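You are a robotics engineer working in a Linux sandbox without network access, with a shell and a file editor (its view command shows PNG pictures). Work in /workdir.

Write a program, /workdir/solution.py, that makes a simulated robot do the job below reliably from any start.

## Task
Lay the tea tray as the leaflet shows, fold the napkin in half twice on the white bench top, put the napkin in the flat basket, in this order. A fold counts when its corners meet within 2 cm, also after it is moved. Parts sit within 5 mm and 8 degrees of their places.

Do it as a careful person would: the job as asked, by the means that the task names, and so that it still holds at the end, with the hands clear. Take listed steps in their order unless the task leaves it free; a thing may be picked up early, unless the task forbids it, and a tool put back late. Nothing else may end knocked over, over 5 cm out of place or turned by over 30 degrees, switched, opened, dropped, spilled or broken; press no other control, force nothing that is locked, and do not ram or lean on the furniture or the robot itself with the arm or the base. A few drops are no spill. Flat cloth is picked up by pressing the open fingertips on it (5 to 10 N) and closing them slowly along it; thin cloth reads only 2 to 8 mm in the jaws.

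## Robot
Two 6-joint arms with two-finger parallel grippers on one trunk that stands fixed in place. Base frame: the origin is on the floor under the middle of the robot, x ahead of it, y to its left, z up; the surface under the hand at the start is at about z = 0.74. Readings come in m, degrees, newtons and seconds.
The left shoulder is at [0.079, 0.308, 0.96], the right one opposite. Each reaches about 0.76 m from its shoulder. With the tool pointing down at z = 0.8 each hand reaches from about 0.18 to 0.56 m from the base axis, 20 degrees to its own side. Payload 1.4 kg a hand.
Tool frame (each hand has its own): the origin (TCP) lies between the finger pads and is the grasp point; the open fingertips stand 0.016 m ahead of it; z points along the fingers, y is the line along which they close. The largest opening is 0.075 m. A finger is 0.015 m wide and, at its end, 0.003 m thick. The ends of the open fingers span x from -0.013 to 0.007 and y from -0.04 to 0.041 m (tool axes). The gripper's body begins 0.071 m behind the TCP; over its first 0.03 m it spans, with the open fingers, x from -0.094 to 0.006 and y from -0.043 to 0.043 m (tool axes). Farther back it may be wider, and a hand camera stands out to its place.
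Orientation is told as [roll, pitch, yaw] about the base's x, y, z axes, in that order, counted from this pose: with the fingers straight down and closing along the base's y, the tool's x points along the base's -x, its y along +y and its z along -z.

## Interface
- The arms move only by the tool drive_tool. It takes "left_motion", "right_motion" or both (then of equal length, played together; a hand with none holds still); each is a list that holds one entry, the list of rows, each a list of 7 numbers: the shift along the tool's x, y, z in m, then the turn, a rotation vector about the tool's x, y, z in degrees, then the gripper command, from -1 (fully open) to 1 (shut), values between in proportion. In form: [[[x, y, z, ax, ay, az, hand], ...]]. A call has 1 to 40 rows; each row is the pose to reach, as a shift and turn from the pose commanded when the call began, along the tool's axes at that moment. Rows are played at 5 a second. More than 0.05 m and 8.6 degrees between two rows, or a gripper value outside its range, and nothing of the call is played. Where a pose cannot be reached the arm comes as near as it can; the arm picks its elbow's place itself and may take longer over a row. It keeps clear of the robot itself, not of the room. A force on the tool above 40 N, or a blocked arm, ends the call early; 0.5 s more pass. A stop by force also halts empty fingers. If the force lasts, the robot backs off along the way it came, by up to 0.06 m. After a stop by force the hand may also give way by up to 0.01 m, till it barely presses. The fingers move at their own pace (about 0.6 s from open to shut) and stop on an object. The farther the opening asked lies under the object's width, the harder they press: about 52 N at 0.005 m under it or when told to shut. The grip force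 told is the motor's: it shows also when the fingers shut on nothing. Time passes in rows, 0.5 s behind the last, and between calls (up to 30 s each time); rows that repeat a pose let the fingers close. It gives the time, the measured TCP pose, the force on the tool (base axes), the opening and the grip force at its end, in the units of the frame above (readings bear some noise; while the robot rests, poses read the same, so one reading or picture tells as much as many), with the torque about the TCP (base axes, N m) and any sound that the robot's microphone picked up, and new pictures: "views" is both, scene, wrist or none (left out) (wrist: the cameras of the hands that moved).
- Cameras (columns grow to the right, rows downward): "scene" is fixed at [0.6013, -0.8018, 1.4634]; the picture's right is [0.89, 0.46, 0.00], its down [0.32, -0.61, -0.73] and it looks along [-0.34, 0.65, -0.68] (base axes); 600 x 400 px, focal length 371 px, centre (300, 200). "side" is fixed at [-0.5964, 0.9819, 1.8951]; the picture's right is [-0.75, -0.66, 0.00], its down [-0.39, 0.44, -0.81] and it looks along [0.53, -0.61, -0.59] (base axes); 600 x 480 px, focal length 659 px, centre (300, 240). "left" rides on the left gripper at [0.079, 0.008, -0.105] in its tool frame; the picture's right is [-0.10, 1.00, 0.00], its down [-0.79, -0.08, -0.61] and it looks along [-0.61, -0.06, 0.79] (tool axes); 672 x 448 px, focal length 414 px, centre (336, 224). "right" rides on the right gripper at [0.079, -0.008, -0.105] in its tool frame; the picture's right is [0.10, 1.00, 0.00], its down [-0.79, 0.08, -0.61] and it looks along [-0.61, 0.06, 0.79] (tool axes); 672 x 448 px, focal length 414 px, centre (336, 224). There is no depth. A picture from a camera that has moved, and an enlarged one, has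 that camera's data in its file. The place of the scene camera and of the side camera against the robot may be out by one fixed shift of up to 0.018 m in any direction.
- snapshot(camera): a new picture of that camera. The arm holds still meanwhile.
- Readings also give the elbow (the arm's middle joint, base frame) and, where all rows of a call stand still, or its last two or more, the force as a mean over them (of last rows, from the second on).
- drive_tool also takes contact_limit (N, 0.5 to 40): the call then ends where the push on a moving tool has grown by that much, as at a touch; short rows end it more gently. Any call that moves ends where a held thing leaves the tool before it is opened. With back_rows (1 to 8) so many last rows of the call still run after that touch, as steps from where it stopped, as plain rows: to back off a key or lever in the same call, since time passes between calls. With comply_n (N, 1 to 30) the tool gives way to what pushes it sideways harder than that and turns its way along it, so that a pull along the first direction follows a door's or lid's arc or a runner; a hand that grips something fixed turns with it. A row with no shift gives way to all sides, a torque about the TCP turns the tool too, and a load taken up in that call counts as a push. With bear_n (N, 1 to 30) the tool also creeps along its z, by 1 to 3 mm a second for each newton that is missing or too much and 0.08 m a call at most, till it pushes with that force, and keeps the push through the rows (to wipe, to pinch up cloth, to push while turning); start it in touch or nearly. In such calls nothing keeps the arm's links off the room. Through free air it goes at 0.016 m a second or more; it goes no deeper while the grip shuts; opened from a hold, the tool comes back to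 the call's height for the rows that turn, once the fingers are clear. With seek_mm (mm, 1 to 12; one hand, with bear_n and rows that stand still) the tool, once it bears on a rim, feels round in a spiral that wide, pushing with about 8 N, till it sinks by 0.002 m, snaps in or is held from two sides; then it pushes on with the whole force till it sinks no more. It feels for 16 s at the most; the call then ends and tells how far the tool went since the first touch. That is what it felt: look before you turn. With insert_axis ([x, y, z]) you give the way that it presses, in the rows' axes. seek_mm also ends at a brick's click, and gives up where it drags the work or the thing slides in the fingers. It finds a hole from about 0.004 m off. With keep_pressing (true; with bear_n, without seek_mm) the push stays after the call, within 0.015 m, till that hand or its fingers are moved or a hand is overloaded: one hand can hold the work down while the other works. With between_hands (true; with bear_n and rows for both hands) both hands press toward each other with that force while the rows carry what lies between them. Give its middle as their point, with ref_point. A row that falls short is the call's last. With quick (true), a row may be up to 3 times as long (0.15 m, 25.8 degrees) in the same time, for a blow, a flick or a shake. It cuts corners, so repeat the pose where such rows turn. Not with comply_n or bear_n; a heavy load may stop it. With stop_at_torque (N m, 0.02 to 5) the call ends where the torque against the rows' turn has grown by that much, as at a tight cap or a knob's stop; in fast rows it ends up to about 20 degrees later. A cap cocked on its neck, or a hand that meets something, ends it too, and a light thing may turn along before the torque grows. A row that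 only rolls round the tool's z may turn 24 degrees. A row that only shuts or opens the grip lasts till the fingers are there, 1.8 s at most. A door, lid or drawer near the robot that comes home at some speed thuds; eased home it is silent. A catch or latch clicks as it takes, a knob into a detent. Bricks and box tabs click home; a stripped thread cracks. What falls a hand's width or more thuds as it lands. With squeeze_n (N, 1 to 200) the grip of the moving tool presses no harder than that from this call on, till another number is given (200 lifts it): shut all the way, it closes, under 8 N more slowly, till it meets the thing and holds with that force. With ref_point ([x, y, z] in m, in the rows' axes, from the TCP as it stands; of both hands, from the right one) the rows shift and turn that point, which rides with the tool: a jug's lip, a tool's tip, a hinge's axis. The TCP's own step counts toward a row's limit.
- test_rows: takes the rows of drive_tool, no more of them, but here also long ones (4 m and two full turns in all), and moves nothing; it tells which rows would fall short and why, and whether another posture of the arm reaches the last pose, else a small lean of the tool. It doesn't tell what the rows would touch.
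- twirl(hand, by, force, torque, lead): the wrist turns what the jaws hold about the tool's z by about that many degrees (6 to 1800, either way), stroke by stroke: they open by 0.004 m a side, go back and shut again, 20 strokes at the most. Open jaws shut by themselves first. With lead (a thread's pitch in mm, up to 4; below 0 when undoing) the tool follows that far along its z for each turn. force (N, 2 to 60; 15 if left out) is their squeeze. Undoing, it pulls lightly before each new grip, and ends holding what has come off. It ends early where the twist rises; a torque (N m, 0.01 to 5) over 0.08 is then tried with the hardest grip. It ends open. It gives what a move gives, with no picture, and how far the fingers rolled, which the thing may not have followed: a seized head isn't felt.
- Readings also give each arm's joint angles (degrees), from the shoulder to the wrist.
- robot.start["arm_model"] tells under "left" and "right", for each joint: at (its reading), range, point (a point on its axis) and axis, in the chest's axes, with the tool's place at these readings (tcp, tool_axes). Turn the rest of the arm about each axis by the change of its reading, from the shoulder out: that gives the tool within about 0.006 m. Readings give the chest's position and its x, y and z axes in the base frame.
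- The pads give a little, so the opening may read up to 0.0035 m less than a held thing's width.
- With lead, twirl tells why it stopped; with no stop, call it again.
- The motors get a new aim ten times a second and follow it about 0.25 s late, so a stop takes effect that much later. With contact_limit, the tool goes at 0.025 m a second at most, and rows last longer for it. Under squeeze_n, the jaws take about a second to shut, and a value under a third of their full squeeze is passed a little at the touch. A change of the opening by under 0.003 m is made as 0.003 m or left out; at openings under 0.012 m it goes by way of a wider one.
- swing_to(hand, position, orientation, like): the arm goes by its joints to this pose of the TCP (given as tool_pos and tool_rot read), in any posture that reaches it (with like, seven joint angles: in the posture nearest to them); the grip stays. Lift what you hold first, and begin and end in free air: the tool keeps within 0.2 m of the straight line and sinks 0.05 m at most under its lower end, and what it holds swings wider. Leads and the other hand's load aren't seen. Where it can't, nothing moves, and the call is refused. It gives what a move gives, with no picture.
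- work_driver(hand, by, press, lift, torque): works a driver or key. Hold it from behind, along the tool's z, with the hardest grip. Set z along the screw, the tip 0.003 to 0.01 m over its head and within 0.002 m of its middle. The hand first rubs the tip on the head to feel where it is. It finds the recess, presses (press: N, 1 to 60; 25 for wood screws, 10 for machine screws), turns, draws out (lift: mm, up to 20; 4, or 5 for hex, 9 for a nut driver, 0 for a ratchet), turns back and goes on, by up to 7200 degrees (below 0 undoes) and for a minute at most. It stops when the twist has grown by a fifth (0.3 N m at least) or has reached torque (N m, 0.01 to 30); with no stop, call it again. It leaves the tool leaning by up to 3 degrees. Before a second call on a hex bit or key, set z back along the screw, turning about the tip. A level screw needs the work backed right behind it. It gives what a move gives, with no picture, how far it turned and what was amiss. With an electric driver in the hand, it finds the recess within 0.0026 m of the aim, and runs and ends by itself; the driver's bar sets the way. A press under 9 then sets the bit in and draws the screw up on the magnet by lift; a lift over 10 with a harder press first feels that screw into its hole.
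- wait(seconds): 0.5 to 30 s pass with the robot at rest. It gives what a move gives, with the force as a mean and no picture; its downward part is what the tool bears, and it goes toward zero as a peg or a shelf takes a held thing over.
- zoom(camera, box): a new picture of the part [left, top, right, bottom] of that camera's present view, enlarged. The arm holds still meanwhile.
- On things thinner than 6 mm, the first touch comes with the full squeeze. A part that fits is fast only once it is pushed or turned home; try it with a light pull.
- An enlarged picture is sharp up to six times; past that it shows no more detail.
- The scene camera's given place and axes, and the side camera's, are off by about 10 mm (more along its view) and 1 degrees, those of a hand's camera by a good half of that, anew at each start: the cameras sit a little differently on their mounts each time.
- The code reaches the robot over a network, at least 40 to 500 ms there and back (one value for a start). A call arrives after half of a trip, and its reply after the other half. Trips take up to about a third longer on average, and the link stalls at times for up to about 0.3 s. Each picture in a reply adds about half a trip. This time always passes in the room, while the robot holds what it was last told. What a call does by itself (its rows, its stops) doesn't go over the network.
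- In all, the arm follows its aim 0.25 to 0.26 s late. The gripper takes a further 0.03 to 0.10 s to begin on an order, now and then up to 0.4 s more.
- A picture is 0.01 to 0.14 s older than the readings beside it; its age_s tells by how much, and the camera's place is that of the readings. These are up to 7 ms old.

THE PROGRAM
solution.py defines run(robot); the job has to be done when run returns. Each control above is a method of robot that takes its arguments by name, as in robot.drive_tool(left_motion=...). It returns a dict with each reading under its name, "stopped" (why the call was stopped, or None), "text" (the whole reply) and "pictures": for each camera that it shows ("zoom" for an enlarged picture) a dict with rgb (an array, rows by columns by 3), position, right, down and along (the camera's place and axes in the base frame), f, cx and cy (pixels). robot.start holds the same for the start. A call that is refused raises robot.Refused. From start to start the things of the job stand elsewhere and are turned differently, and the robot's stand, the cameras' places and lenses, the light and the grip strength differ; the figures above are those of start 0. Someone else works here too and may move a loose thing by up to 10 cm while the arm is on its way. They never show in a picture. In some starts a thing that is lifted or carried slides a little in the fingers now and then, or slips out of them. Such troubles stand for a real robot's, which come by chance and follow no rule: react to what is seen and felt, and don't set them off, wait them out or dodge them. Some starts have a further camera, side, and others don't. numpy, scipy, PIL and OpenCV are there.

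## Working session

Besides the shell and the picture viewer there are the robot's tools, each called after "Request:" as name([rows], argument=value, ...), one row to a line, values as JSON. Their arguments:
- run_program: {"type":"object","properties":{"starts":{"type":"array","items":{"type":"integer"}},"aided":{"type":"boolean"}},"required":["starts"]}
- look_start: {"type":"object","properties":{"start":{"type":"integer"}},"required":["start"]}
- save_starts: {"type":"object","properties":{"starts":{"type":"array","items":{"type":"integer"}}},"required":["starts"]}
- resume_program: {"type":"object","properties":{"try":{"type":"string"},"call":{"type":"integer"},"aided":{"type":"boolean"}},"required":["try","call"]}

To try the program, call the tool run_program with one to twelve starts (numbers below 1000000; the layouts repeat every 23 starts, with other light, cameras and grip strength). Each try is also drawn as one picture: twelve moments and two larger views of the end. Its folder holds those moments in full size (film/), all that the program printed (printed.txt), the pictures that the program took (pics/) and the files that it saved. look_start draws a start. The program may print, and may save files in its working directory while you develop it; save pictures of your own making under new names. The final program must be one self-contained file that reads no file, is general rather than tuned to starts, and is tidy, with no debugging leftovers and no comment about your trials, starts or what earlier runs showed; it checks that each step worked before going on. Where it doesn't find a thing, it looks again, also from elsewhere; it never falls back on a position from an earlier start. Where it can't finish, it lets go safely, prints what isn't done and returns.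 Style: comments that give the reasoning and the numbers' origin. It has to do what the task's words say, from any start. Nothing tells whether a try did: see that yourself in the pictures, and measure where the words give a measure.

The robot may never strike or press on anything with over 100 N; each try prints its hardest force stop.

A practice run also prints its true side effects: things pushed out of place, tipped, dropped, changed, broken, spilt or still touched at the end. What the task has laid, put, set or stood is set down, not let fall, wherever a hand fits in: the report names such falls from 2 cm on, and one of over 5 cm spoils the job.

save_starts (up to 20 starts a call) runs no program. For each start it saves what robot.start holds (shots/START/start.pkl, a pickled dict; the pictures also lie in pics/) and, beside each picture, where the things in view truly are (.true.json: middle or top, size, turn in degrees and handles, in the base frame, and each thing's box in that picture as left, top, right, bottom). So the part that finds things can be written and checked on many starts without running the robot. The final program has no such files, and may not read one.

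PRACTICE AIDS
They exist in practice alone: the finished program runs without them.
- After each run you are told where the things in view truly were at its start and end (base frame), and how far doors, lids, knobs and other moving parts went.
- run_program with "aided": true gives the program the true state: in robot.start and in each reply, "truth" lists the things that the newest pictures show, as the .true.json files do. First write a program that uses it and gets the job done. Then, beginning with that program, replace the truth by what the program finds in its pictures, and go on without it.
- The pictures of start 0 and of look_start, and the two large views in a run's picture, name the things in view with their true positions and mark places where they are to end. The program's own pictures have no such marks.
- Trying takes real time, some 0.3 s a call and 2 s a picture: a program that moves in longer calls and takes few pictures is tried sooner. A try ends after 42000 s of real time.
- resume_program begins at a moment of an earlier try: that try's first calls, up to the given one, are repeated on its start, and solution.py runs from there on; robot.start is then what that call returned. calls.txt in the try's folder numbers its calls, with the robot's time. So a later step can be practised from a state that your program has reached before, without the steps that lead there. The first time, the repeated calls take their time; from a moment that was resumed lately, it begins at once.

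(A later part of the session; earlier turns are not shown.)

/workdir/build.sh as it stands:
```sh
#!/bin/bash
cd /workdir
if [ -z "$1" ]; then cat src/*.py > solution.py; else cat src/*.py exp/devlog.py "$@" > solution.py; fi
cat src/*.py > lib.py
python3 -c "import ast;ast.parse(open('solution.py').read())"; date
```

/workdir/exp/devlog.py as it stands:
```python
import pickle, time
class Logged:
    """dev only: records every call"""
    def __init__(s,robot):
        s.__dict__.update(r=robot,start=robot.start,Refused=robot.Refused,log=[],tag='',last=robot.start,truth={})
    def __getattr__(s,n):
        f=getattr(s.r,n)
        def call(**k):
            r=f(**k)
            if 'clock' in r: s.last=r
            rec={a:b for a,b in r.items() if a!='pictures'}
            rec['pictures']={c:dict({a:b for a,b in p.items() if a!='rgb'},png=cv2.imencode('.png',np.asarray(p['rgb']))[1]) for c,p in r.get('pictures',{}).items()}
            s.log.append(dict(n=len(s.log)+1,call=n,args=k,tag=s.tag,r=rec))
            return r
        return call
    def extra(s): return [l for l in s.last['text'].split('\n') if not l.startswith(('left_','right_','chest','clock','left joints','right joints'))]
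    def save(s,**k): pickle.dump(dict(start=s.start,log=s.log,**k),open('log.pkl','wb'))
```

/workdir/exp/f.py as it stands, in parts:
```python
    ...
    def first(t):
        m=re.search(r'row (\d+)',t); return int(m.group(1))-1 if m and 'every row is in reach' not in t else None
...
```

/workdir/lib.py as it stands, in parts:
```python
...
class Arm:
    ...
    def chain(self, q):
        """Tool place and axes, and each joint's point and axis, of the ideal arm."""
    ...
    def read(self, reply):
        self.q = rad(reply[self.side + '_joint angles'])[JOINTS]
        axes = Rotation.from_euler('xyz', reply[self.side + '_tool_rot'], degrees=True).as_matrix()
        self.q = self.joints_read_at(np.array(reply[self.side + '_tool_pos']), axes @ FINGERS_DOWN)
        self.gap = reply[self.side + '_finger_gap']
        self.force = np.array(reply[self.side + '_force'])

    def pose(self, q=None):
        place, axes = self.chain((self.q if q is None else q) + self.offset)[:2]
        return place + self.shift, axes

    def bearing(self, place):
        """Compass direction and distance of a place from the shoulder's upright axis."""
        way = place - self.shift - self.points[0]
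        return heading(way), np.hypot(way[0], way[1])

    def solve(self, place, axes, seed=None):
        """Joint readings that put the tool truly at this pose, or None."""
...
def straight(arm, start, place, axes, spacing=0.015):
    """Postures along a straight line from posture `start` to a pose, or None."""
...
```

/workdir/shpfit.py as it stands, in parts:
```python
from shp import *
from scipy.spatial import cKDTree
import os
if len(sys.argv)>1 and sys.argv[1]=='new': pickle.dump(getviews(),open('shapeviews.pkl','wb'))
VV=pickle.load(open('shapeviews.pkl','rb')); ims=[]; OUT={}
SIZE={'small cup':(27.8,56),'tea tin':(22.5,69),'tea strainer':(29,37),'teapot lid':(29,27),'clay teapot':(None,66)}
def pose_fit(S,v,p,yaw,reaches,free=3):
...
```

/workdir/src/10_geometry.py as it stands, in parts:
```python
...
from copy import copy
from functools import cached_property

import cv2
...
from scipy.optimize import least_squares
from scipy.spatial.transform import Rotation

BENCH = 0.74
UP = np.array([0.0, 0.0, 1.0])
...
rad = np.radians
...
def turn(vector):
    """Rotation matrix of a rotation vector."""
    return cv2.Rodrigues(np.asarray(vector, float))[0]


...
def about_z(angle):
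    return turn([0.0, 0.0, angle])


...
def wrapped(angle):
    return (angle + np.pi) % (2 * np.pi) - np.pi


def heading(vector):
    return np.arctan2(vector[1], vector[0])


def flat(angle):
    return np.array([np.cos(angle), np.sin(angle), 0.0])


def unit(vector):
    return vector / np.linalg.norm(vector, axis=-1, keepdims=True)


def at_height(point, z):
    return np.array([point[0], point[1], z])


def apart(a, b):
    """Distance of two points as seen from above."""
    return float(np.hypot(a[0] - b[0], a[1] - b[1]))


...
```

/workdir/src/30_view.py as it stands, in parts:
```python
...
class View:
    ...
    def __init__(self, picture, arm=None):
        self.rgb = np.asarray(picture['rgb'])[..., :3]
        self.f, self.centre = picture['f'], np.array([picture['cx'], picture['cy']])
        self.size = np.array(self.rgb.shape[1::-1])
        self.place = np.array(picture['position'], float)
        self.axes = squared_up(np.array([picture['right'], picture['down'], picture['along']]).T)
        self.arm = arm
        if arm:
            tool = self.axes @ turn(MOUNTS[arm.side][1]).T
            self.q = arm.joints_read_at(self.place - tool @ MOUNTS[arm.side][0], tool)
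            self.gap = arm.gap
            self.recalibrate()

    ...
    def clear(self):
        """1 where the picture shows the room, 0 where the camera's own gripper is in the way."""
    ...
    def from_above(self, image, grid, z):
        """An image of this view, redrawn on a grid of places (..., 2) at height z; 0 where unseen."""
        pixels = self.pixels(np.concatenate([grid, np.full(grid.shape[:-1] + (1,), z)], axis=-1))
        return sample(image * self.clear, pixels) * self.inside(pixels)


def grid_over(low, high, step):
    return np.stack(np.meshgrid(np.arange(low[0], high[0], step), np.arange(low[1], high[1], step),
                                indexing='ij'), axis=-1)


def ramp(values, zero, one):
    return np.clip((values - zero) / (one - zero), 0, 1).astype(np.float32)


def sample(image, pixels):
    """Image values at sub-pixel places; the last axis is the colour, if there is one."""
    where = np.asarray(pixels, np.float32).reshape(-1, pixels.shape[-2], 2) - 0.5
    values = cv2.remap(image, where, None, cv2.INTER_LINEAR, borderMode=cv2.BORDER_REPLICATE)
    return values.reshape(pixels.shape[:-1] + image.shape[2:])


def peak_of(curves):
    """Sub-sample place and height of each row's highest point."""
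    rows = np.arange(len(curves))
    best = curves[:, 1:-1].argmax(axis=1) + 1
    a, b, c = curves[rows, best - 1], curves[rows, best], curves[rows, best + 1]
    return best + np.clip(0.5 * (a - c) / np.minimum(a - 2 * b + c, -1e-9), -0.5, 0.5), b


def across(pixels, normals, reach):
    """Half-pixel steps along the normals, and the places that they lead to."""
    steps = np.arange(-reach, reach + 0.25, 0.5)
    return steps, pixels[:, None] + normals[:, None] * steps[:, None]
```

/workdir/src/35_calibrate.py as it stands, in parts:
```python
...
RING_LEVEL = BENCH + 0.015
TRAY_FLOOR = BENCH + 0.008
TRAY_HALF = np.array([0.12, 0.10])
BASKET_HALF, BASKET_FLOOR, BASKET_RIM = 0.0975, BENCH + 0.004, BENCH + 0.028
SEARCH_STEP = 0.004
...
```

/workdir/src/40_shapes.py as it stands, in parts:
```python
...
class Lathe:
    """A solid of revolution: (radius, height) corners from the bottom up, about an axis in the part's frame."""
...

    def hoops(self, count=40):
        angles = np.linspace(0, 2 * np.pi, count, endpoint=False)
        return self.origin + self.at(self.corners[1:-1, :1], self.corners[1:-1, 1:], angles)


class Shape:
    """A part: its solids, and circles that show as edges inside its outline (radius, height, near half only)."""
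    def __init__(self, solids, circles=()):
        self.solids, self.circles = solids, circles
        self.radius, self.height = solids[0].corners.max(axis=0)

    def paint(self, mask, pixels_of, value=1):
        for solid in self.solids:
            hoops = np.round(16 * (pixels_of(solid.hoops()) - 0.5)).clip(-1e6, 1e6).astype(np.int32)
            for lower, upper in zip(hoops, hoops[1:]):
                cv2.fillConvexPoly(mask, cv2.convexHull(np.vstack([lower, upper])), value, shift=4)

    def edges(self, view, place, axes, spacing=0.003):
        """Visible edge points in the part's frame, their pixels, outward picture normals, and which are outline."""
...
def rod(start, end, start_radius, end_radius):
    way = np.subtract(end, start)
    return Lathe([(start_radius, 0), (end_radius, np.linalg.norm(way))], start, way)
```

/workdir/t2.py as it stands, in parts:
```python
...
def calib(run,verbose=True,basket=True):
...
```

```bash
cd /workdir && cat > src/45_parts.py <<'EOF'
def millimetres(values):
    return np.array(values, float) / 1000


# A way to hold a part: the point of it that comes between the pads, how far ahead of the TCP
# it lies there, its width, and the hand's headings in the part's frame (None: any).
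Grip = namedtuple('Grip', 'point ahead width headings')
# Tint: the windows of red over green and of green over blue, as shares of the brightest
# channel, in which the part's colours lie once the bench is made white.
Kind = namedtuple('Kind', 'name shape tints grip squeeze')
CLAY = [((0.26, 0.75), (0.04, 0.19))]

# Profiles (radius, height) in mm, measured on the parts' outlines in enlarged pictures.
TEAPOT = Kind('teapot', Shape(
    [Lathe(millimetres([(30.8, 0), (32.9, 6.5), (42.6, 19), (44.8, 25.2), (44.3, 42.6), (39, 50.7), (28.9, 59.3),
                        (29.3, 66)])),
     rod((0.041, 0, 0.0366), (0.085, 0, 0.053), 0.0065, 0.0113),       # handle
     rod((0, 0.042, 0.0276), (0, 0.059, 0.040), 0.0088, 0.0067),       # spout
     rod((0, 0.059, 0.040), (0, 0.0706, 0.0622), 0.0067, 0.0048)],
    [(0.0265, 0.0657, False)]), CLAY, Grip(np.array([0.066, 0, 0.046]), 0.002, 0.019, (0, np.pi)), 45)
STRAINER = Kind('strainer', Shape(
    [Lathe(millimetres([(24, 0), (24.5, 35), (29, 35), (29, 37)]))], [(0.021, 0.0367, False), (0.029, 0.0357, True)]),
    [((-0.09, 0.02), (-0.15, -0.035))], Grip(0.036 * UP, 0.007, 0.058, None), 15)
LID = Kind('lid', Shape(
    [Lathe(millimetres([(19, 0), (19, 6.5), (29, 6.8), (29, 8.7), (18, 13), (5.5, 15), (7.5, 24), (4.8, 27)]))]),
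    CLAY, Grip(0.024 * UP, 0.009, 0.015, None), 20)
TIN = Kind('tin', Shape(
    [Lathe(millimetres([(21.8, 0), (21.8, 53), (22.5, 53), (22.5, 67.2), (20.7, 69)]))], [(0.0226, 0.0532, True)]),
    [((0.28, 0.6), (0.16, 0.32)), ((-0.35, -0.05), (-0.6, -0.16))], Grip(0.054 * UP, 0.0, 0.045, None), 15)
CUP = Kind('cup', Shape(
    [Lathe(millimetres([(18.7, 0), (21, 7.9), (25.9, 18.6), (27.8, 52.9), (25.2, 56)]))], [(0.0249, 0.056, False)]),
    [((-0.3, -0.055), (0.02, 0.22))], Grip(0.047 * UP, 0.0, 0.055, None), 15)


def tint_of(view, kind):
    """Per pixel, 1 for this kind of part's colour and 0 for any other."""
    if kind.name not in view.tints:
        colour = cv2.GaussianBlur(view.colour, (0, 0), 0.8)
        shares = -np.diff(colour, axis=2) / colour.max(axis=2, keepdims=True)
        view.tints[kind.name] = np.max([
            np.prod([ramp(np.minimum(shares[..., i] - low, high - shares[..., i]), -0.015, 0.015)
                     for i, (low, high) in enumerate(windows)], axis=0) for windows in kind.tints], axis=0)
    return view.tints[kind.name]


class Part:
    """A part at a pose: `place` is the middle of its foot."""

    def __init__(self, kind, place, axes=np.eye(3)):
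        self.kind, self.place, self.axes = kind, np.array(place, float), axes
        self.score = 0.0

    @property
    def yaw(self):
        return heading(self.axes[:, 0])

    @property
    def middle(self):
        return self.at(self.kind.shape.height / 2 * UP)

    def at(self, points):
        return self.place + points @ self.axes.T

    def changed(self, change):
        """The part shifted, and turned about its middle."""
        axes = turn(change[3:]) @ self.axes
        return Part(self.kind, self.middle + change[:3] - axes[:, 2] * self.kind.shape.height / 2, axes)

    def mask(self, view):
        mask = np.zeros(view.rgb.shape[:2], np.uint8)
        if (self.middle - view.place) @ view.axes[:, 2] > 0.04:
            self.kind.shape.paint(mask, lambda points: view.pixels(self.at(points)))
        return mask

    def trace(self, view, reach, free):
        """Seek the part's edges within `reach` metres of where they should be, wherever `free` is 1."""
        points, pixels, normals, outline = self.kind.shape.edges(view, self.place, self.axes)
        scale = view.f / np.linalg.norm(self.middle - view.place)
        steps, places = across(pixels, normals, max(reach * scale, 1.5) + 1.5)
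        sideways = normals[:, None, ::-1] * [1, -1]
        colour = sum(sample(view.colour, places + k * sideways) for k in (-1, 0, 1)) / 3
        contrast = (np.linalg.norm(colour[:, 3:] - colour[:, :-3], axis=2)
                    / (0.3 + (colour[:, 3:] + colour[:, :-3]).mean(axis=2)))
        # A shadow's edge is as sharp as the part's, but the part's colour does not end there.
        inner, outer = (sample(tint_of(view, self.kind), places + k * normals[:, None])[:, 2:-1] for k in (-3, 2.5))
        weight = np.where(outline[:, None], 0.15 + np.clip(inner - outer, 0, 1), 0.6)
        offsets = steps[:-3] + 0.75
        at, strength = peak_of(contrast * weight * np.exp(-0.5 * (offsets / offsets[-1]) ** 2))
        seen = (view.inside(places) & (sample(free, places) > 0.99)).all(axis=1)
        return points, pixels + normals * (offsets[0] + 0.5 * at)[:, None], normals, seen, strength > 0.025, scale

    def fitted(self, view, leeway, others=(), reach=0.010):
        """The pose near this one that fits the picture best; its score (0 to 1) tells how well.

        `leeway` gives how far off its three shifts and three turns may be; `others` may hide it.
        """
        free = view.clear.copy()
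        for other in others:
            if np.linalg.norm(other.middle - view.place) < np.linalg.norm(self.middle - view.place):
                free[cv2.dilate(other.mask(view), np.ones((3, 3))) > 0] = 0
        change, part = np.zeros(6), self
        for share in (1, 0.6, 0.35, 0.2, 0.15):
            points, found, normals, seen, sharp, scale = part.trace(view, share * reach, free)
            if (seen & sharp).sum() < 15:
                return Part(self.kind, self.place, self.axes)
            blur = 0.5 + 0.2 * share * reach * scale

            def misses(x):
                return ((view.pixels(self.changed(x).at(points)) - found) * normals).sum(axis=1)[seen & sharp]
            change = least_squares(lambda x: np.r_[misses(x) / blur, 1.5 * x / leeway], change, x_scale=leeway,
                                   loss=partial(lenient, count=(seen & sharp).sum()), ftol=1e-3).x
            part = self.changed(change)
        inside = (part.mask(view) > 0) & (free > 0)
        fill = tint_of(view, self.kind)[inside].mean() if inside.any() else 0.0
        hits = (abs(misses(change)) < 0.7 + 0.0005 * scale).sum() / max(seen.sum(), 0.5 * len(seen))
        part.score = float(hits * min(1.0, fill / 0.55))
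        return part


def lenient(squares, count):
    """Cauchy's loss for the first `count` misfits, so that stray edges do not count; plain squares for the rest."""
    edge = np.arange(len(squares)) < count
    slope = np.where(edge, 1 / (1 + squares), 1.0)
    return np.array([np.where(edge, np.log1p(squares), squares), slope, -(edge * slope) ** 2])


def standing(kind, shift=0.01, height=0.002):
    """The leeway of an upright part on a known level."""
    return np.array([shift, shift, height, 1e-3, 1e-3, 0.2 if kind is TEAPOT else 1e-3])


def handle_heading(view, place):
    """The teapot's yaw at which its handle and spout cover the most clay colour."""
    tint, body = tint_of(view, TEAPOT), np.zeros(view.rgb.shape[:2], np.uint8)
    Shape(TEAPOT.shape.solids[:1]).paint(body, lambda points: view.pixels(place + points))
    worth = (tint - 0.4) * view.clear * (cv2.dilate(body, np.ones((5, 5))) == 0)
    return max(rad(np.arange(0, 360, 8)), key=lambda yaw: worth[Part(TEAPOT, place, about_z(yaw)).mask(view) > 0].sum())


def search_parts(kind, view, low, high, level=BENCH, others=()):
    """Upright parts of a kind that stand on a level between two corners, best first.

    A part stands where its colour is seen through every one of its cross-sections.
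    """
    grid, profile = grid_over(low, high, SEARCH_STEP), kind.shape.solids[0].corners[1:-1]
    heights = kind.shape.height * np.array([0.28, 0.33] if kind is LID else [0.2, 0.55, 0.95])
    cover = 0
    for height in heights:
        radius = np.interp(height, profile[:, 1], profile[:, 0])
        disc = np.linalg.norm(grid_over([-0.048] * 2, [0.049] * 2, SEARCH_STEP), axis=-1) < radius
        cover = cover + cv2.filter2D(view.from_above(tint_of(view, kind), grid, level + height), -1,
                                     (disc / disc.sum() / len(heights)).astype(np.float32), borderType=0)
    found = []
    for _ in range(5):
        at = np.unravel_index(cover.argmax(), cover.shape)
        if cover[at] < 0.3:
            break
        cover[np.linalg.norm(grid - grid[at], axis=-1) < 1.5 * kind.shape.radius] = 0
        place = at_height(grid[at], level)
        part = Part(kind, place, about_z(handle_heading(view, place) if kind is TEAPOT else 0))
        found.append(part.fitted(view, standing(kind), others))
    return sorted(found, key=lambda part: -part.score)


EOF
cat > src/50_room.py <<'EOF'
# ---------------------------------------------------------------- keeping clear

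def finger_balls():
    """Balls (x, y, z, radius) that fill one finger, in the tool frame with y from its inner face."""
    balls = []
    for z in (0.014, 0.008, 0.001, -0.008, -0.019, -0.032, -0.047, -0.062):
        radius = np.interp(z, [-0.07, -0.051, -0.013, 0.016], [0.026, 0.021, 0.007, 0.003]) / 2
        far = np.interp(z, [-0.065, -0.033, 0.001, 0.016], [-0.09, -0.048, -0.018, -0.0054])
        count = int((0.006 - far) / max(2.5 * radius, 0.008)) + 1
        balls += [(x, radius, z, radius) for x in np.linspace(far + radius, 0.006 - radius, count)]
    return np.array(balls)


FINGER_BALLS = finger_balls()
# The gripper's body, the wrist behind it (0.044 off the TCP) and the camera's rod, with some room to spare.
HAND_BALLS = np.array([(x, y, -0.09, 0.022) for x in (-0.076, -0.044, -0.012) for y in (-0.028, 0, 0.028)]
                      + [(-0.044, 0, z, 0.04) for z in (-0.125, -0.16, -0.2)]
                      + [(x, 0, -0.116, 0.012) for x in (0.005, 0.025, 0.045, 0.065)])
# The slab that carries the shoulders, as the robot's own reach test bounds it.
SLAB_FRONT, SLAB_TOP, SLAB_HALF = 0.15, 0.85, 0.52


def arm_balls(arm, q, gap):
    """Balls that fill the arm from its elbow on: (centres, radii), the fingers' first."""
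    place, axes, joints, _ = arm.chain(q + arm.offset)
    finger = FINGER_BALLS + [0, gap / 2, 0, 0]
    camera = np.r_[arm.mount - 0.009 * arm.mount_axes[:, 2], 0.017]
    hand = np.vstack([finger, finger * [1, -1, 1, 1], HAND_BALLS, camera])
    motor = joints[5] + 0.065 * unit(np.cross(np.cross(axes[:, 2], joints[4] - joints[5]), axes[:, 2])) + 0.03 * -axes[:, 2]
    links = np.vstack([motor, np.linspace(joints[3], joints[2], 6), np.linspace(joints[2], joints[1], 6)[1:4]])
    return np.vstack([place + hand[:, :3] @ axes.T, links]) + arm.shift, np.r_[hand[:, 3], np.full(len(links), 0.045)]


def rim_points(landmark, half, top):
    """Points along the top of a landmark's rectangular rim."""
    t = np.linspace(-1, 1, 60)
    square = np.vstack([np.c_[t, 0 * t + side][:, ::way] for side in (-1, 1) for way in (-1, 1)])
    return np.c_[landmark.place[:2] + square * half @ landmark.axes[:2, :2].T, np.full(len(square), top)]


class Room:
    """What is known to stand on the bench, and the ways round it."""

    def __init__(self, body):
        self.body, self.parts = body, []
        self.tray = self.basket = self.leaflet = None

    def gauge(self, arm, near=(), load=None, alone=False):
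        """A function that tells the least distance of the arm (posture, opening) from everything.

        The parts in `near` are being worked on and may come 8 mm closer. `load` gives the
        points, in the tool frame, of what is carried. `alone` leaves the other arm out.
        """
        things = [part.at(part.kind.shape.skin) for part in self.parts if part not in near and part is not arm.load]
        things += [rim_points(thing, half, top) for thing, half, top
                   in ((self.tray, TRAY_HALF, TRAY_RIM), (self.basket, BASKET_HALF, BASKET_RIM)) if thing]
        trees = [(cKDTree(np.vstack(points)), allowance) for points, allowance
                 in ((things, 0.0), ([part.at(part.kind.shape.skin) for part in near], 0.008)) if points]
        other = self.body.other(arm)
        other_centres, other_radii = arm_balls(other, other.goal, other.jaws)
        own = np.arange(len(other_radii)) < len(other_radii) - 3

        def clearance(q, gap):
            centres, radii = arm_balls(arm, q, gap)
            distances = [] if alone else [(cdist(centres, other_centres) - radii[:, None] - other_radii).min() - 0.01]
            centres, radii = centres[own], radii[own]
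            distances.append((centres[2 * len(FINGER_BALLS):, 2] - radii[2 * len(FINGER_BALLS):]).min() - BENCH)
            distances.append(centres[:, 2].min() - BENCH + 0.012)
            if load is not None:
                place, axes = arm.pose(q)
                centres, radii = np.vstack([centres, place + load @ axes.T]), np.r_[radii, np.zeros(len(load))]
            x, y, z = centres.T
            beyond = np.maximum(np.c_[x - SLAB_FRONT, abs(y) - SLAB_HALF, z - SLAB_TOP], 0)
            posts = np.maximum(np.hypot(x - 0.06, abs(y) - 0.3) - 0.05, z - 1.0)
            for gaps in (np.linalg.norm(beyond, axis=1), posts, Leaflet.distance(self.leaflet, centres),
                         *(tree.query(centres, distance_upper_bound=0.1)[0] + more for tree, more in trees)):
                distances.append((gaps - radii).min())
            return min(distances)
        return clearance

    def route(self, arm, goal, gap, upright=None, load=None, floor=0.0):
        """Postures from where the arm is to `goal` that keep clear, as low as can be, or None.

        `upright` is a direction in the tool frame that has to stay vertical on the way,
        and `floor` the least height for the TCP.
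        """
        clearance = self.gauge(arm, load=load)
        start = arm.goal
        need = min(0.015, 0.8 * clearance(start, gap), 0.8 * clearance(goal, gap))
        lowest = max(floor, min(arm.pose(start)[0][2], arm.pose(goal)[0][2]))
        for rise, detour in sorted(product((0, 0.02, 0.04, 0.06, 0.085, 0.12, 0.16), (0, -0.06, 0.06, -0.13, 0.13, -0.2)),
                                   key=lambda option: option[0] + 0.22 * abs(option[1])):
            up, down = (lifted(arm, q, lowest + rise) for q in (start, goal))
            level = up and down and sweep(arm, up[-1], down[-1], detour, upright)
            if level and all(clearance(q, gap) > need for q in level + up + down):
                return up + level + down[::-1]
        return None


def lifted(arm, q, z):
    """Postures that raise the TCP to a height, drawing back toward the shoulder if reach runs out."""
    place, axes = arm.pose(q)
    if place[2] > z - 0.002:
        return [q]
    for back in (0, 0.01, 0.025, 0.05, 0.09):
        track = straight(arm, q, at_height(place, z) - back * flat(arm.bearing(place)[0]), axes)
        if track:
            return track
    return None


def sweep(arm, start, end, detour, upright):
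    """Postures that follow the joints' way but keep the height, bowed outward by `detour`, or None."""
    (p, r), (end_place, end_axes) = arm.pose(start), arm.pose(end)
    count = int(max((np.linalg.norm(end_place - p) + 2 * abs(detour)) / 0.02, abs(end - start).max() / 0.1)) + 2
    track = []
    for t in np.arange(1, count) / count:
        q = start + t * (end - start)
        if detour or upright is not None or arm.pose(q)[0][2] < min(p[2], end_place[2]):
            place, axes = arm.pose(q)
            place = at_height(place, p[2] + t * (end_place[2] - p[2]))
            if upright is not None:
                axes = turn(np.cross(axes @ upright, UP)) @ axes
            q = arm.solve(place + detour * np.sin(np.pi * t) * flat(arm.bearing(place)[0]), axes, q)
            if q is None:
                return None
        track.append(q)
    return track


EOF
cat > src/47_leaflet.py <<'EOF'
class Leaflet:
    """The leaflet's board, known by the middle of its foot; it leans away from the robot."""
    HALF, DEPTH, HEIGHT = 0.21, 0.19, 0.265

    def __init__(self, x, y, yaw):
        self.place, self.axes = np.array([x, y, BENCH]), about_z(yaw)

    def distance(self, points):
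        """Roughly how far points are from the board; with none found yet, from wherever it may stand."""
        x, y, z = ((points - self.place) @ self.axes if self else (points - [0.62, 0, BENCH]) * [1, 0, 1]).T
        ahead = (z * Leaflet.DEPTH - x * Leaflet.HEIGHT) / np.hypot(Leaflet.DEPTH, Leaflet.HEIGHT)
        return np.linalg.norm(np.maximum(np.c_[ahead, abs(y) - Leaflet.HALF, z - Leaflet.HEIGHT], 0), axis=1)


EOF
python3 - <<'EOF'
import re
def sub(f,a,b):
    s=open(f).read(); assert a in s,(f,a); open(f,'w').write(s.replace(a,b))
sub('src/10_geometry.py',"from functools import cached_property\n","from functools import cached_property, partial\nfrom itertools import product\n")
sub('src/10_geometry.py',"from scipy.spatial.transform","from scipy.spatial import cKDTree\nfrom scipy.spatial.distance import cdist\nfrom scipy.spatial.transform")
sub('src/30_view.py',"        self.arm = arm\n","        self.arm, self.tints = arm, {}\n")
sub('src/35_calibrate.py',"TRAY_FLOOR = BENCH + 0.008\n","TRAY_FLOOR, TRAY_RIM = BENCH + 0.008, BENCH + 0.016\n")
sub('src/40_shapes.py',"        self.radius, self.height = solids[0].corners.max(axis=0)\n","""        self.radius, self.height = solids[0].corners.max(axis=0)
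        self.skin = np.vstack([solid.skin() for solid in solids])
""")
sub('src/40_shapes.py',"    def hoops(self, count=40):",'''    def skin(self, spacing=0.005):
        """Points spread evenly over the surface."""
        along = np.r_[0, np.cumsum(np.linalg.norm(np.diff(self.corners, axis=0), axis=1))]
        marks = np.union1d(np.arange(0, along[-1], spacing), along)
        return self.origin + np.vstack([
            self.at(radius, height, np.linspace(0, 2 * np.pi, int(2 * np.pi * radius / spacing) + 1, endpoint=False))
            for radius, height in zip(*(np.interp(marks, along, column) for column in self.corners.T))])

    def hoops(self, count=40):''')
EOF
./build.sh; cat > t8.py <<'EOF'
from t2 import *
K={'small cup':CUP,'tea tin':TIN,'tea strainer':STRAINER,'teapot lid':LID,'clay teapot':TEAPOT}
def trueparts(T):
    out=[]
    for t in T:
        if t['name'] in K:
            p=at_height(t['centre'],t['foot_top_z'][0]); R=about_z(rad(t['yaw']))
            if t['name']=='clay teapot': p=p-R@[.022,.0145,0]
            out.append(Part(K[t['name']],p,R))
    return out
if __name__=='__main__':
  for run in('009_start0','009_start16','008_start1'):
    L,arms,tray,mk=calib(run,False); TP=trueparts(L['start']['truth'])
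    for e in L['log']:
        if e['call']=='snapshot' and e['tag'] in('cal','flat basket','napkin','small cup','tea strainer','teapot lid'):
            v=mk(e); t0=time.time(); o=''
            for k in K.values():
                for p in search_parts(k,v,(.2,-.75),(.82,.7)):
                    t=min((t for t in TP if t.kind is k),key=lambda t:apart(t.place,p.place)); d=apart(t.place,p.place)*1e3
                    if d<20 or p.score>.3: o+=f" {k.name[:3]}{'' if d<20 else '!!'} {p.score:.2f}/{d:.0f}"+(f"/{np.degrees(wrapped(p.yaw-t.yaw)):.0f}" if k is TEAPOT else '')
            print(e['n'],f'{time.time()-t0:.1f}s',o)
EOF
python3 t8.py
```

```text
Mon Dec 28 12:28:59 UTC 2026
too little of the basket in view 0.701005756855011
5 0.3s  cup 0.82/4 cup 0.78/8 tin 1.00/6 tin!! 0.51/22 tin!! 0.44/67 lid!! 0.34/499
7 0.3s  cup 0.94/3 lid!! 0.39/543 tea 0.47/3/-4
9 0.3s  cup 0.96/3 tin 0.99/7 tin 0.98/6 lid!! 0.33/598
11 0.4s  cup 0.94/11 tin 1.00/10 tin!! 0.59/28 lid!! 0.47/577
14 0.5s  cup 0.93/7 tin 0.94/12 tin 0.92/10 tin 0.37/18 lid!! 0.63/594 lid!! 0.50/1028 tea 0.77/6/0
16 0.6s  cup 0.96/7 cup!! 0.31/38 tin 0.98/9 tin 0.98/11 tin!! 0.30/33 str!! 0.30/913 lid!! 0.56/567 lid!! 0.41/572 tea 0.86/5/0
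18 0.5s  cup 0.91/9 tin 0.91/9 tin!! 0.42/45 tin!! 0.31/32 lid!! 0.51/1058 lid!! 0.51/624 lid!! 0.40/590 tea 0.22/18/-14
20 0.5s  cup 0.72/9 tin 0.98/12 tin 0.57/15 tin!! 0.57/47 lid!! 0.62/614 lid!! 0.41/1049 lid!! 0.32/558 lid!! 0.31/565 tea 0.87/7/-0
22 0.3s  cup 0.93/6 cup!! 0.39/42 str 0.39/7 str 0.37/19 lid 1.00/6 lid!! 0.39/426
24 0.2s  lid 1.00/5
26 0.2s  cup 0.89/6 cup!! 0.31/42 str 0.40/4
28 0.4s  cup 0.86/7 str 0.83/5 lid 0.81/8 lid!! 0.31/423
30 0.3s  cup 0.93/4 cup 0.93/5 lid 1.00/7
32 0.5s  cup 0.94/5 cup 0.90/4 cup!! 0.41/35 cup 0.26/19 lid 0.97/5 lid!! 0.59/555 lid!! 0.40/666 lid!! 0.33/605 lid!! 0.32/527
34 0.3s  cup 0.90/3 tin!! 0.40/31 str 0.78/4 lid!! 0.52/556 lid!! 0.48/618
36 0.4s  cup 0.97/2 str 0.86/5 str!! 0.43/41 lid!! 0.47/567 tea 0.88/0/0
38 0.3s  lid!! 0.44/661 lid!! 0.36/602 lid!! 0.33/567 tea 0.64/5/-83
40 0.6s  cup 0.96/2 cup 0.93/4 tin 0.84/2 tin 0.84/5 tin!! 0.45/38 tin!! 0.44/40 str 0.76/4 lid!! 0.54/546 lid!! 0.42/1045 lid!! 0.37/573 tea 0.32/13/8
42 0.5s  cup 0.99/3 str 0.83/8 str 0.82/4 lid 0.99/10 lid!! 0.62/596 tea 0.88/2/0
44 0.5s  cup 0.94/6 cup!! 0.32/46 str 0.22/7 lid!! 0.71/652 lid!! 0.43/547 tea 0.91/2/-1
5 0.3s  tin 0.00/18 lid!! 0.49/567 lid!! 0.31/623 tea 0.85/8/1
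7 0.3s  lid!! 0.38/550 tea 0.90/4/-0
9 0.3s  cup 0.38/6 lid!! 0.48/607 lid!! 0.34/595 tea 0.90/5/-1
11 0.6s  cup 0.96/10 cup 0.68/9 tin 0.84/12 tin 0.82/9 lid!! 0.62/564 lid!! 0.36/605 tea 0.89/9/-1
14 0.6s  cup 0.86/15 tin 0.68/19 tin!! 0.37/54 tin 0.21/15 lid!! 0.55/652 lid!! 0.48/993 tea 0.88/8/-2
16 0.4s  lid!! 0.63/685 lid!! 0.36/628 lid!! 0.35/634 lid!! 0.34/592 lid!! 0.31/648 tea 0.80/9/-1
18 0.5s  cup!! 0.77/29 cup!! 0.76/37 cup 0.27/10 tin!! 0.68/31 tin!! 0.68/37 tin!! 0.42/81 tin 0.39/7 lid!! 0.46/598 lid!! 0.45/1025 lid!! 0.33/615 lid!! 0.30/622 tea 0.89/13/-1
20 0.3s  cup 0.66/12 lid 0.80/13
22 0.2s  str 0.35/13
24 0.2s  str 0.30/12 lid 0.98/10
26 0.3s  cup 0.91/8 lid 0.98/14
28 0.3s  cup 0.89/11 cup 0.87/12 cup!! 0.37/37 cup!! 0.33/44 cup!! 0.31/32 str 0.30/14 lid 0.93/14
30 0.3s  cup 0.92/5 cup 0.91/6
32 0.5s  cup 0.94/10 cup 0.93/5 lid!! 0.78/682 lid!! 0.75/687 lid!! 0.48/590 lid!! 0.34/627 tea 0.91/15/-2
34 0.6s  cup 0.94/3 cup 0.91/3 cup!! 0.35/49 str 0.72/9 str 0.29/12 lid 0.88/9 lid!! 0.50/651 lid!! 0.37/598 tea 0.89/6/-1 tea!! 0.31/521/161
36 0.5s  cup 0.87/6 cup 0.80/20 cup 0.67/12 lid!! 0.84/708 lid!! 0.33/595 lid!! 0.32/647 tea 0.76/9/-1
9 0.5s  cup 0.89/6 cup!! 0.30/38 tin 1.00/4 tin 0.43/19 tin!! 0.30/38 lid!! 0.33/455 tea!! 0.31/24/-99
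15 0.3s  cup 0.16/13 tin 0.85/3
21 0.4s  cup 0.67/2 tin 0.91/2
27 0.7s  cup 0.79/10 tin 0.99/6 tin 0.98/5 tin!! 0.33/34 lid!! 0.56/459 lid!! 0.50/452 lid!! 0.35/471 lid!! 0.33/435 tea 0.92/5/1
33 0.6s  cup 0.76/7 tin 0.99/5 tin!! 0.57/27 tin!! 0.31/64 lid!! 0.57/415 lid!! 0.51/452 lid!! 0.40/399 tea 0.95/8/1
39 0.7s  cup 0.96/14 tin 0.99/7 tin 0.99/8 tin!! 0.33/35 lid!! 0.51/485 lid!! 0.36/449 lid!! 0.31/496 lid!! 0.31/448 lid!! 0.30/512 tea 0.84/7/1
65 0.3s  cup 0.91/5 lid!! 0.43/465
68 0.5s  cup 0.93/9 cup!! 0.54/38 cup!! 0.50/24 tin 0.84/8 tin!! 0.38/20 lid!! 0.41/310 lid!! 0.32/441 tea 0.77/10/5
71 0.4s  cup 0.86/8 tin 0.78/8
74 0.6s  cup 0.75/14 cup 0.72/18 tin 0.97/7 lid!! 0.41/438 tea 0.43/19/-93
82 0.6s  cup 0.38/7 tin 0.97/8 tin 0.97/11 tin!! 0.35/36 tin!! 0.31/65 lid!! 0.67/519 tea 0.79/6/1
88 0.6s  cup 0.90/4 cup!! 0.32/21 tin 0.86/1 lid!! 0.72/527 lid!! 0.34/488 lid!! 0.31/474 tea 0.84/3/0
94 0.5s  tin 0.97/14 tin 0.97/16 tin!! 0.52/39 lid!! 0.72/537 lid!! 0.67/542 lid!! 0.42/455 lid!! 0.36/521 lid!! 0.35/484 tea 0.89/11/0
96 0.3s  cup 0.71/7 str 0.62/6
99 0.3s  cup 0.23/17 str 0.63/4
102 0.4s  cup!! 0.75/24 cup 0.67/7 cup 0.41/12 str 0.71/3 lid 0.94/10 lid!! 0.56/587 lid!! 0.40/614
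105 0.4s  cup 0.83/5 cup 0.74/16 cup 0.34/1 cup 0.24/4 str 0.39/4 lid 0.96/10
108 0.3s  cup 0.84/2 cup 0.83/6 lid 0.95/4
111 0.4s  cup 0.87/3 cup 0.83/4 str 0.42/13 str 0.25/11 lid 0.85/2
114 0.4s  cup 0.97/6 cup 0.96/3 cup 0.24/13 lid 0.94/4
117 0.3s  cup 0.96/10 cup 0.78/2 cup!! 0.37/29 lid 0.97/5
120 0.4s  cup 0.81/6 cup 0.74/9 str 0.34/7 lid 0.98/9
123 0.4s  cup 0.88/6 cup 0.72/9 str 0.64/6 lid 0.98/7
126 0.3s  cup 0.78/4 cup!! 0.34/56 cup 0.00/15 str 0.59/4
129 0.7s  cup 0.81/7 cup 0.76/6 cup 0.36/5 tin!! 0.46/54 tin!! 0.43/72 tin!! 0.40/87 str 0.62/4 lid!! 0.59/653 lid!! 0.42/565 lid!! 0.40/604 lid!! 0.32/445 tea!! 0.50/54/1 tea 0.30/17/-29
```

```bash
cd /workdir && ls && cat build.sh && wc -l src/*.py exp/*.py
```

```text
build.sh
cal1.py
cal2.py
cal3.py
cal4.py
caldata.pkl
dev_util.py
exp
fing.pkl
fing.py
fr.py
lay.py
lib.py
pics
runs
shapes.pkl
shapeviews.pkl
shots
show.py
shp.py
shpfit.py
solution.py
src
start0
t1.py
t2.py
t3.py
t4.py
t5.py
t6.py
t7.py
t8.py
v
#!/bin/bash
cd /workdir
if [ -z "$1" ]; then cat src/*.py > solution.py; else cat src/*.py exp/devlog.py "$@" > solution.py; fi
cat src/*.py > lib.py
python3 -c "import ast;ast.parse(open('solution.py').read())"; date
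   71 src/10_geometry.py
  118 src/20_arm.py
   88 src/25_body.py
  113 src/30_view.py
  245 src/35_calibrate.py
   98 src/40_shapes.py
  164 src/45_parts.py
   14 src/47_leaflet.py
  130 src/50_room.py
   24 exp/a.py
   24 exp/b.py
   55 exp/base.py
   47 exp/c.py
    1 exp/cals.py
   40 exp/common.py
   19 exp/d.py
   17 exp/devlog.py
   30 exp/e.py
   22 exp/f.py
   25 exp/kin.py
 1345 total
```

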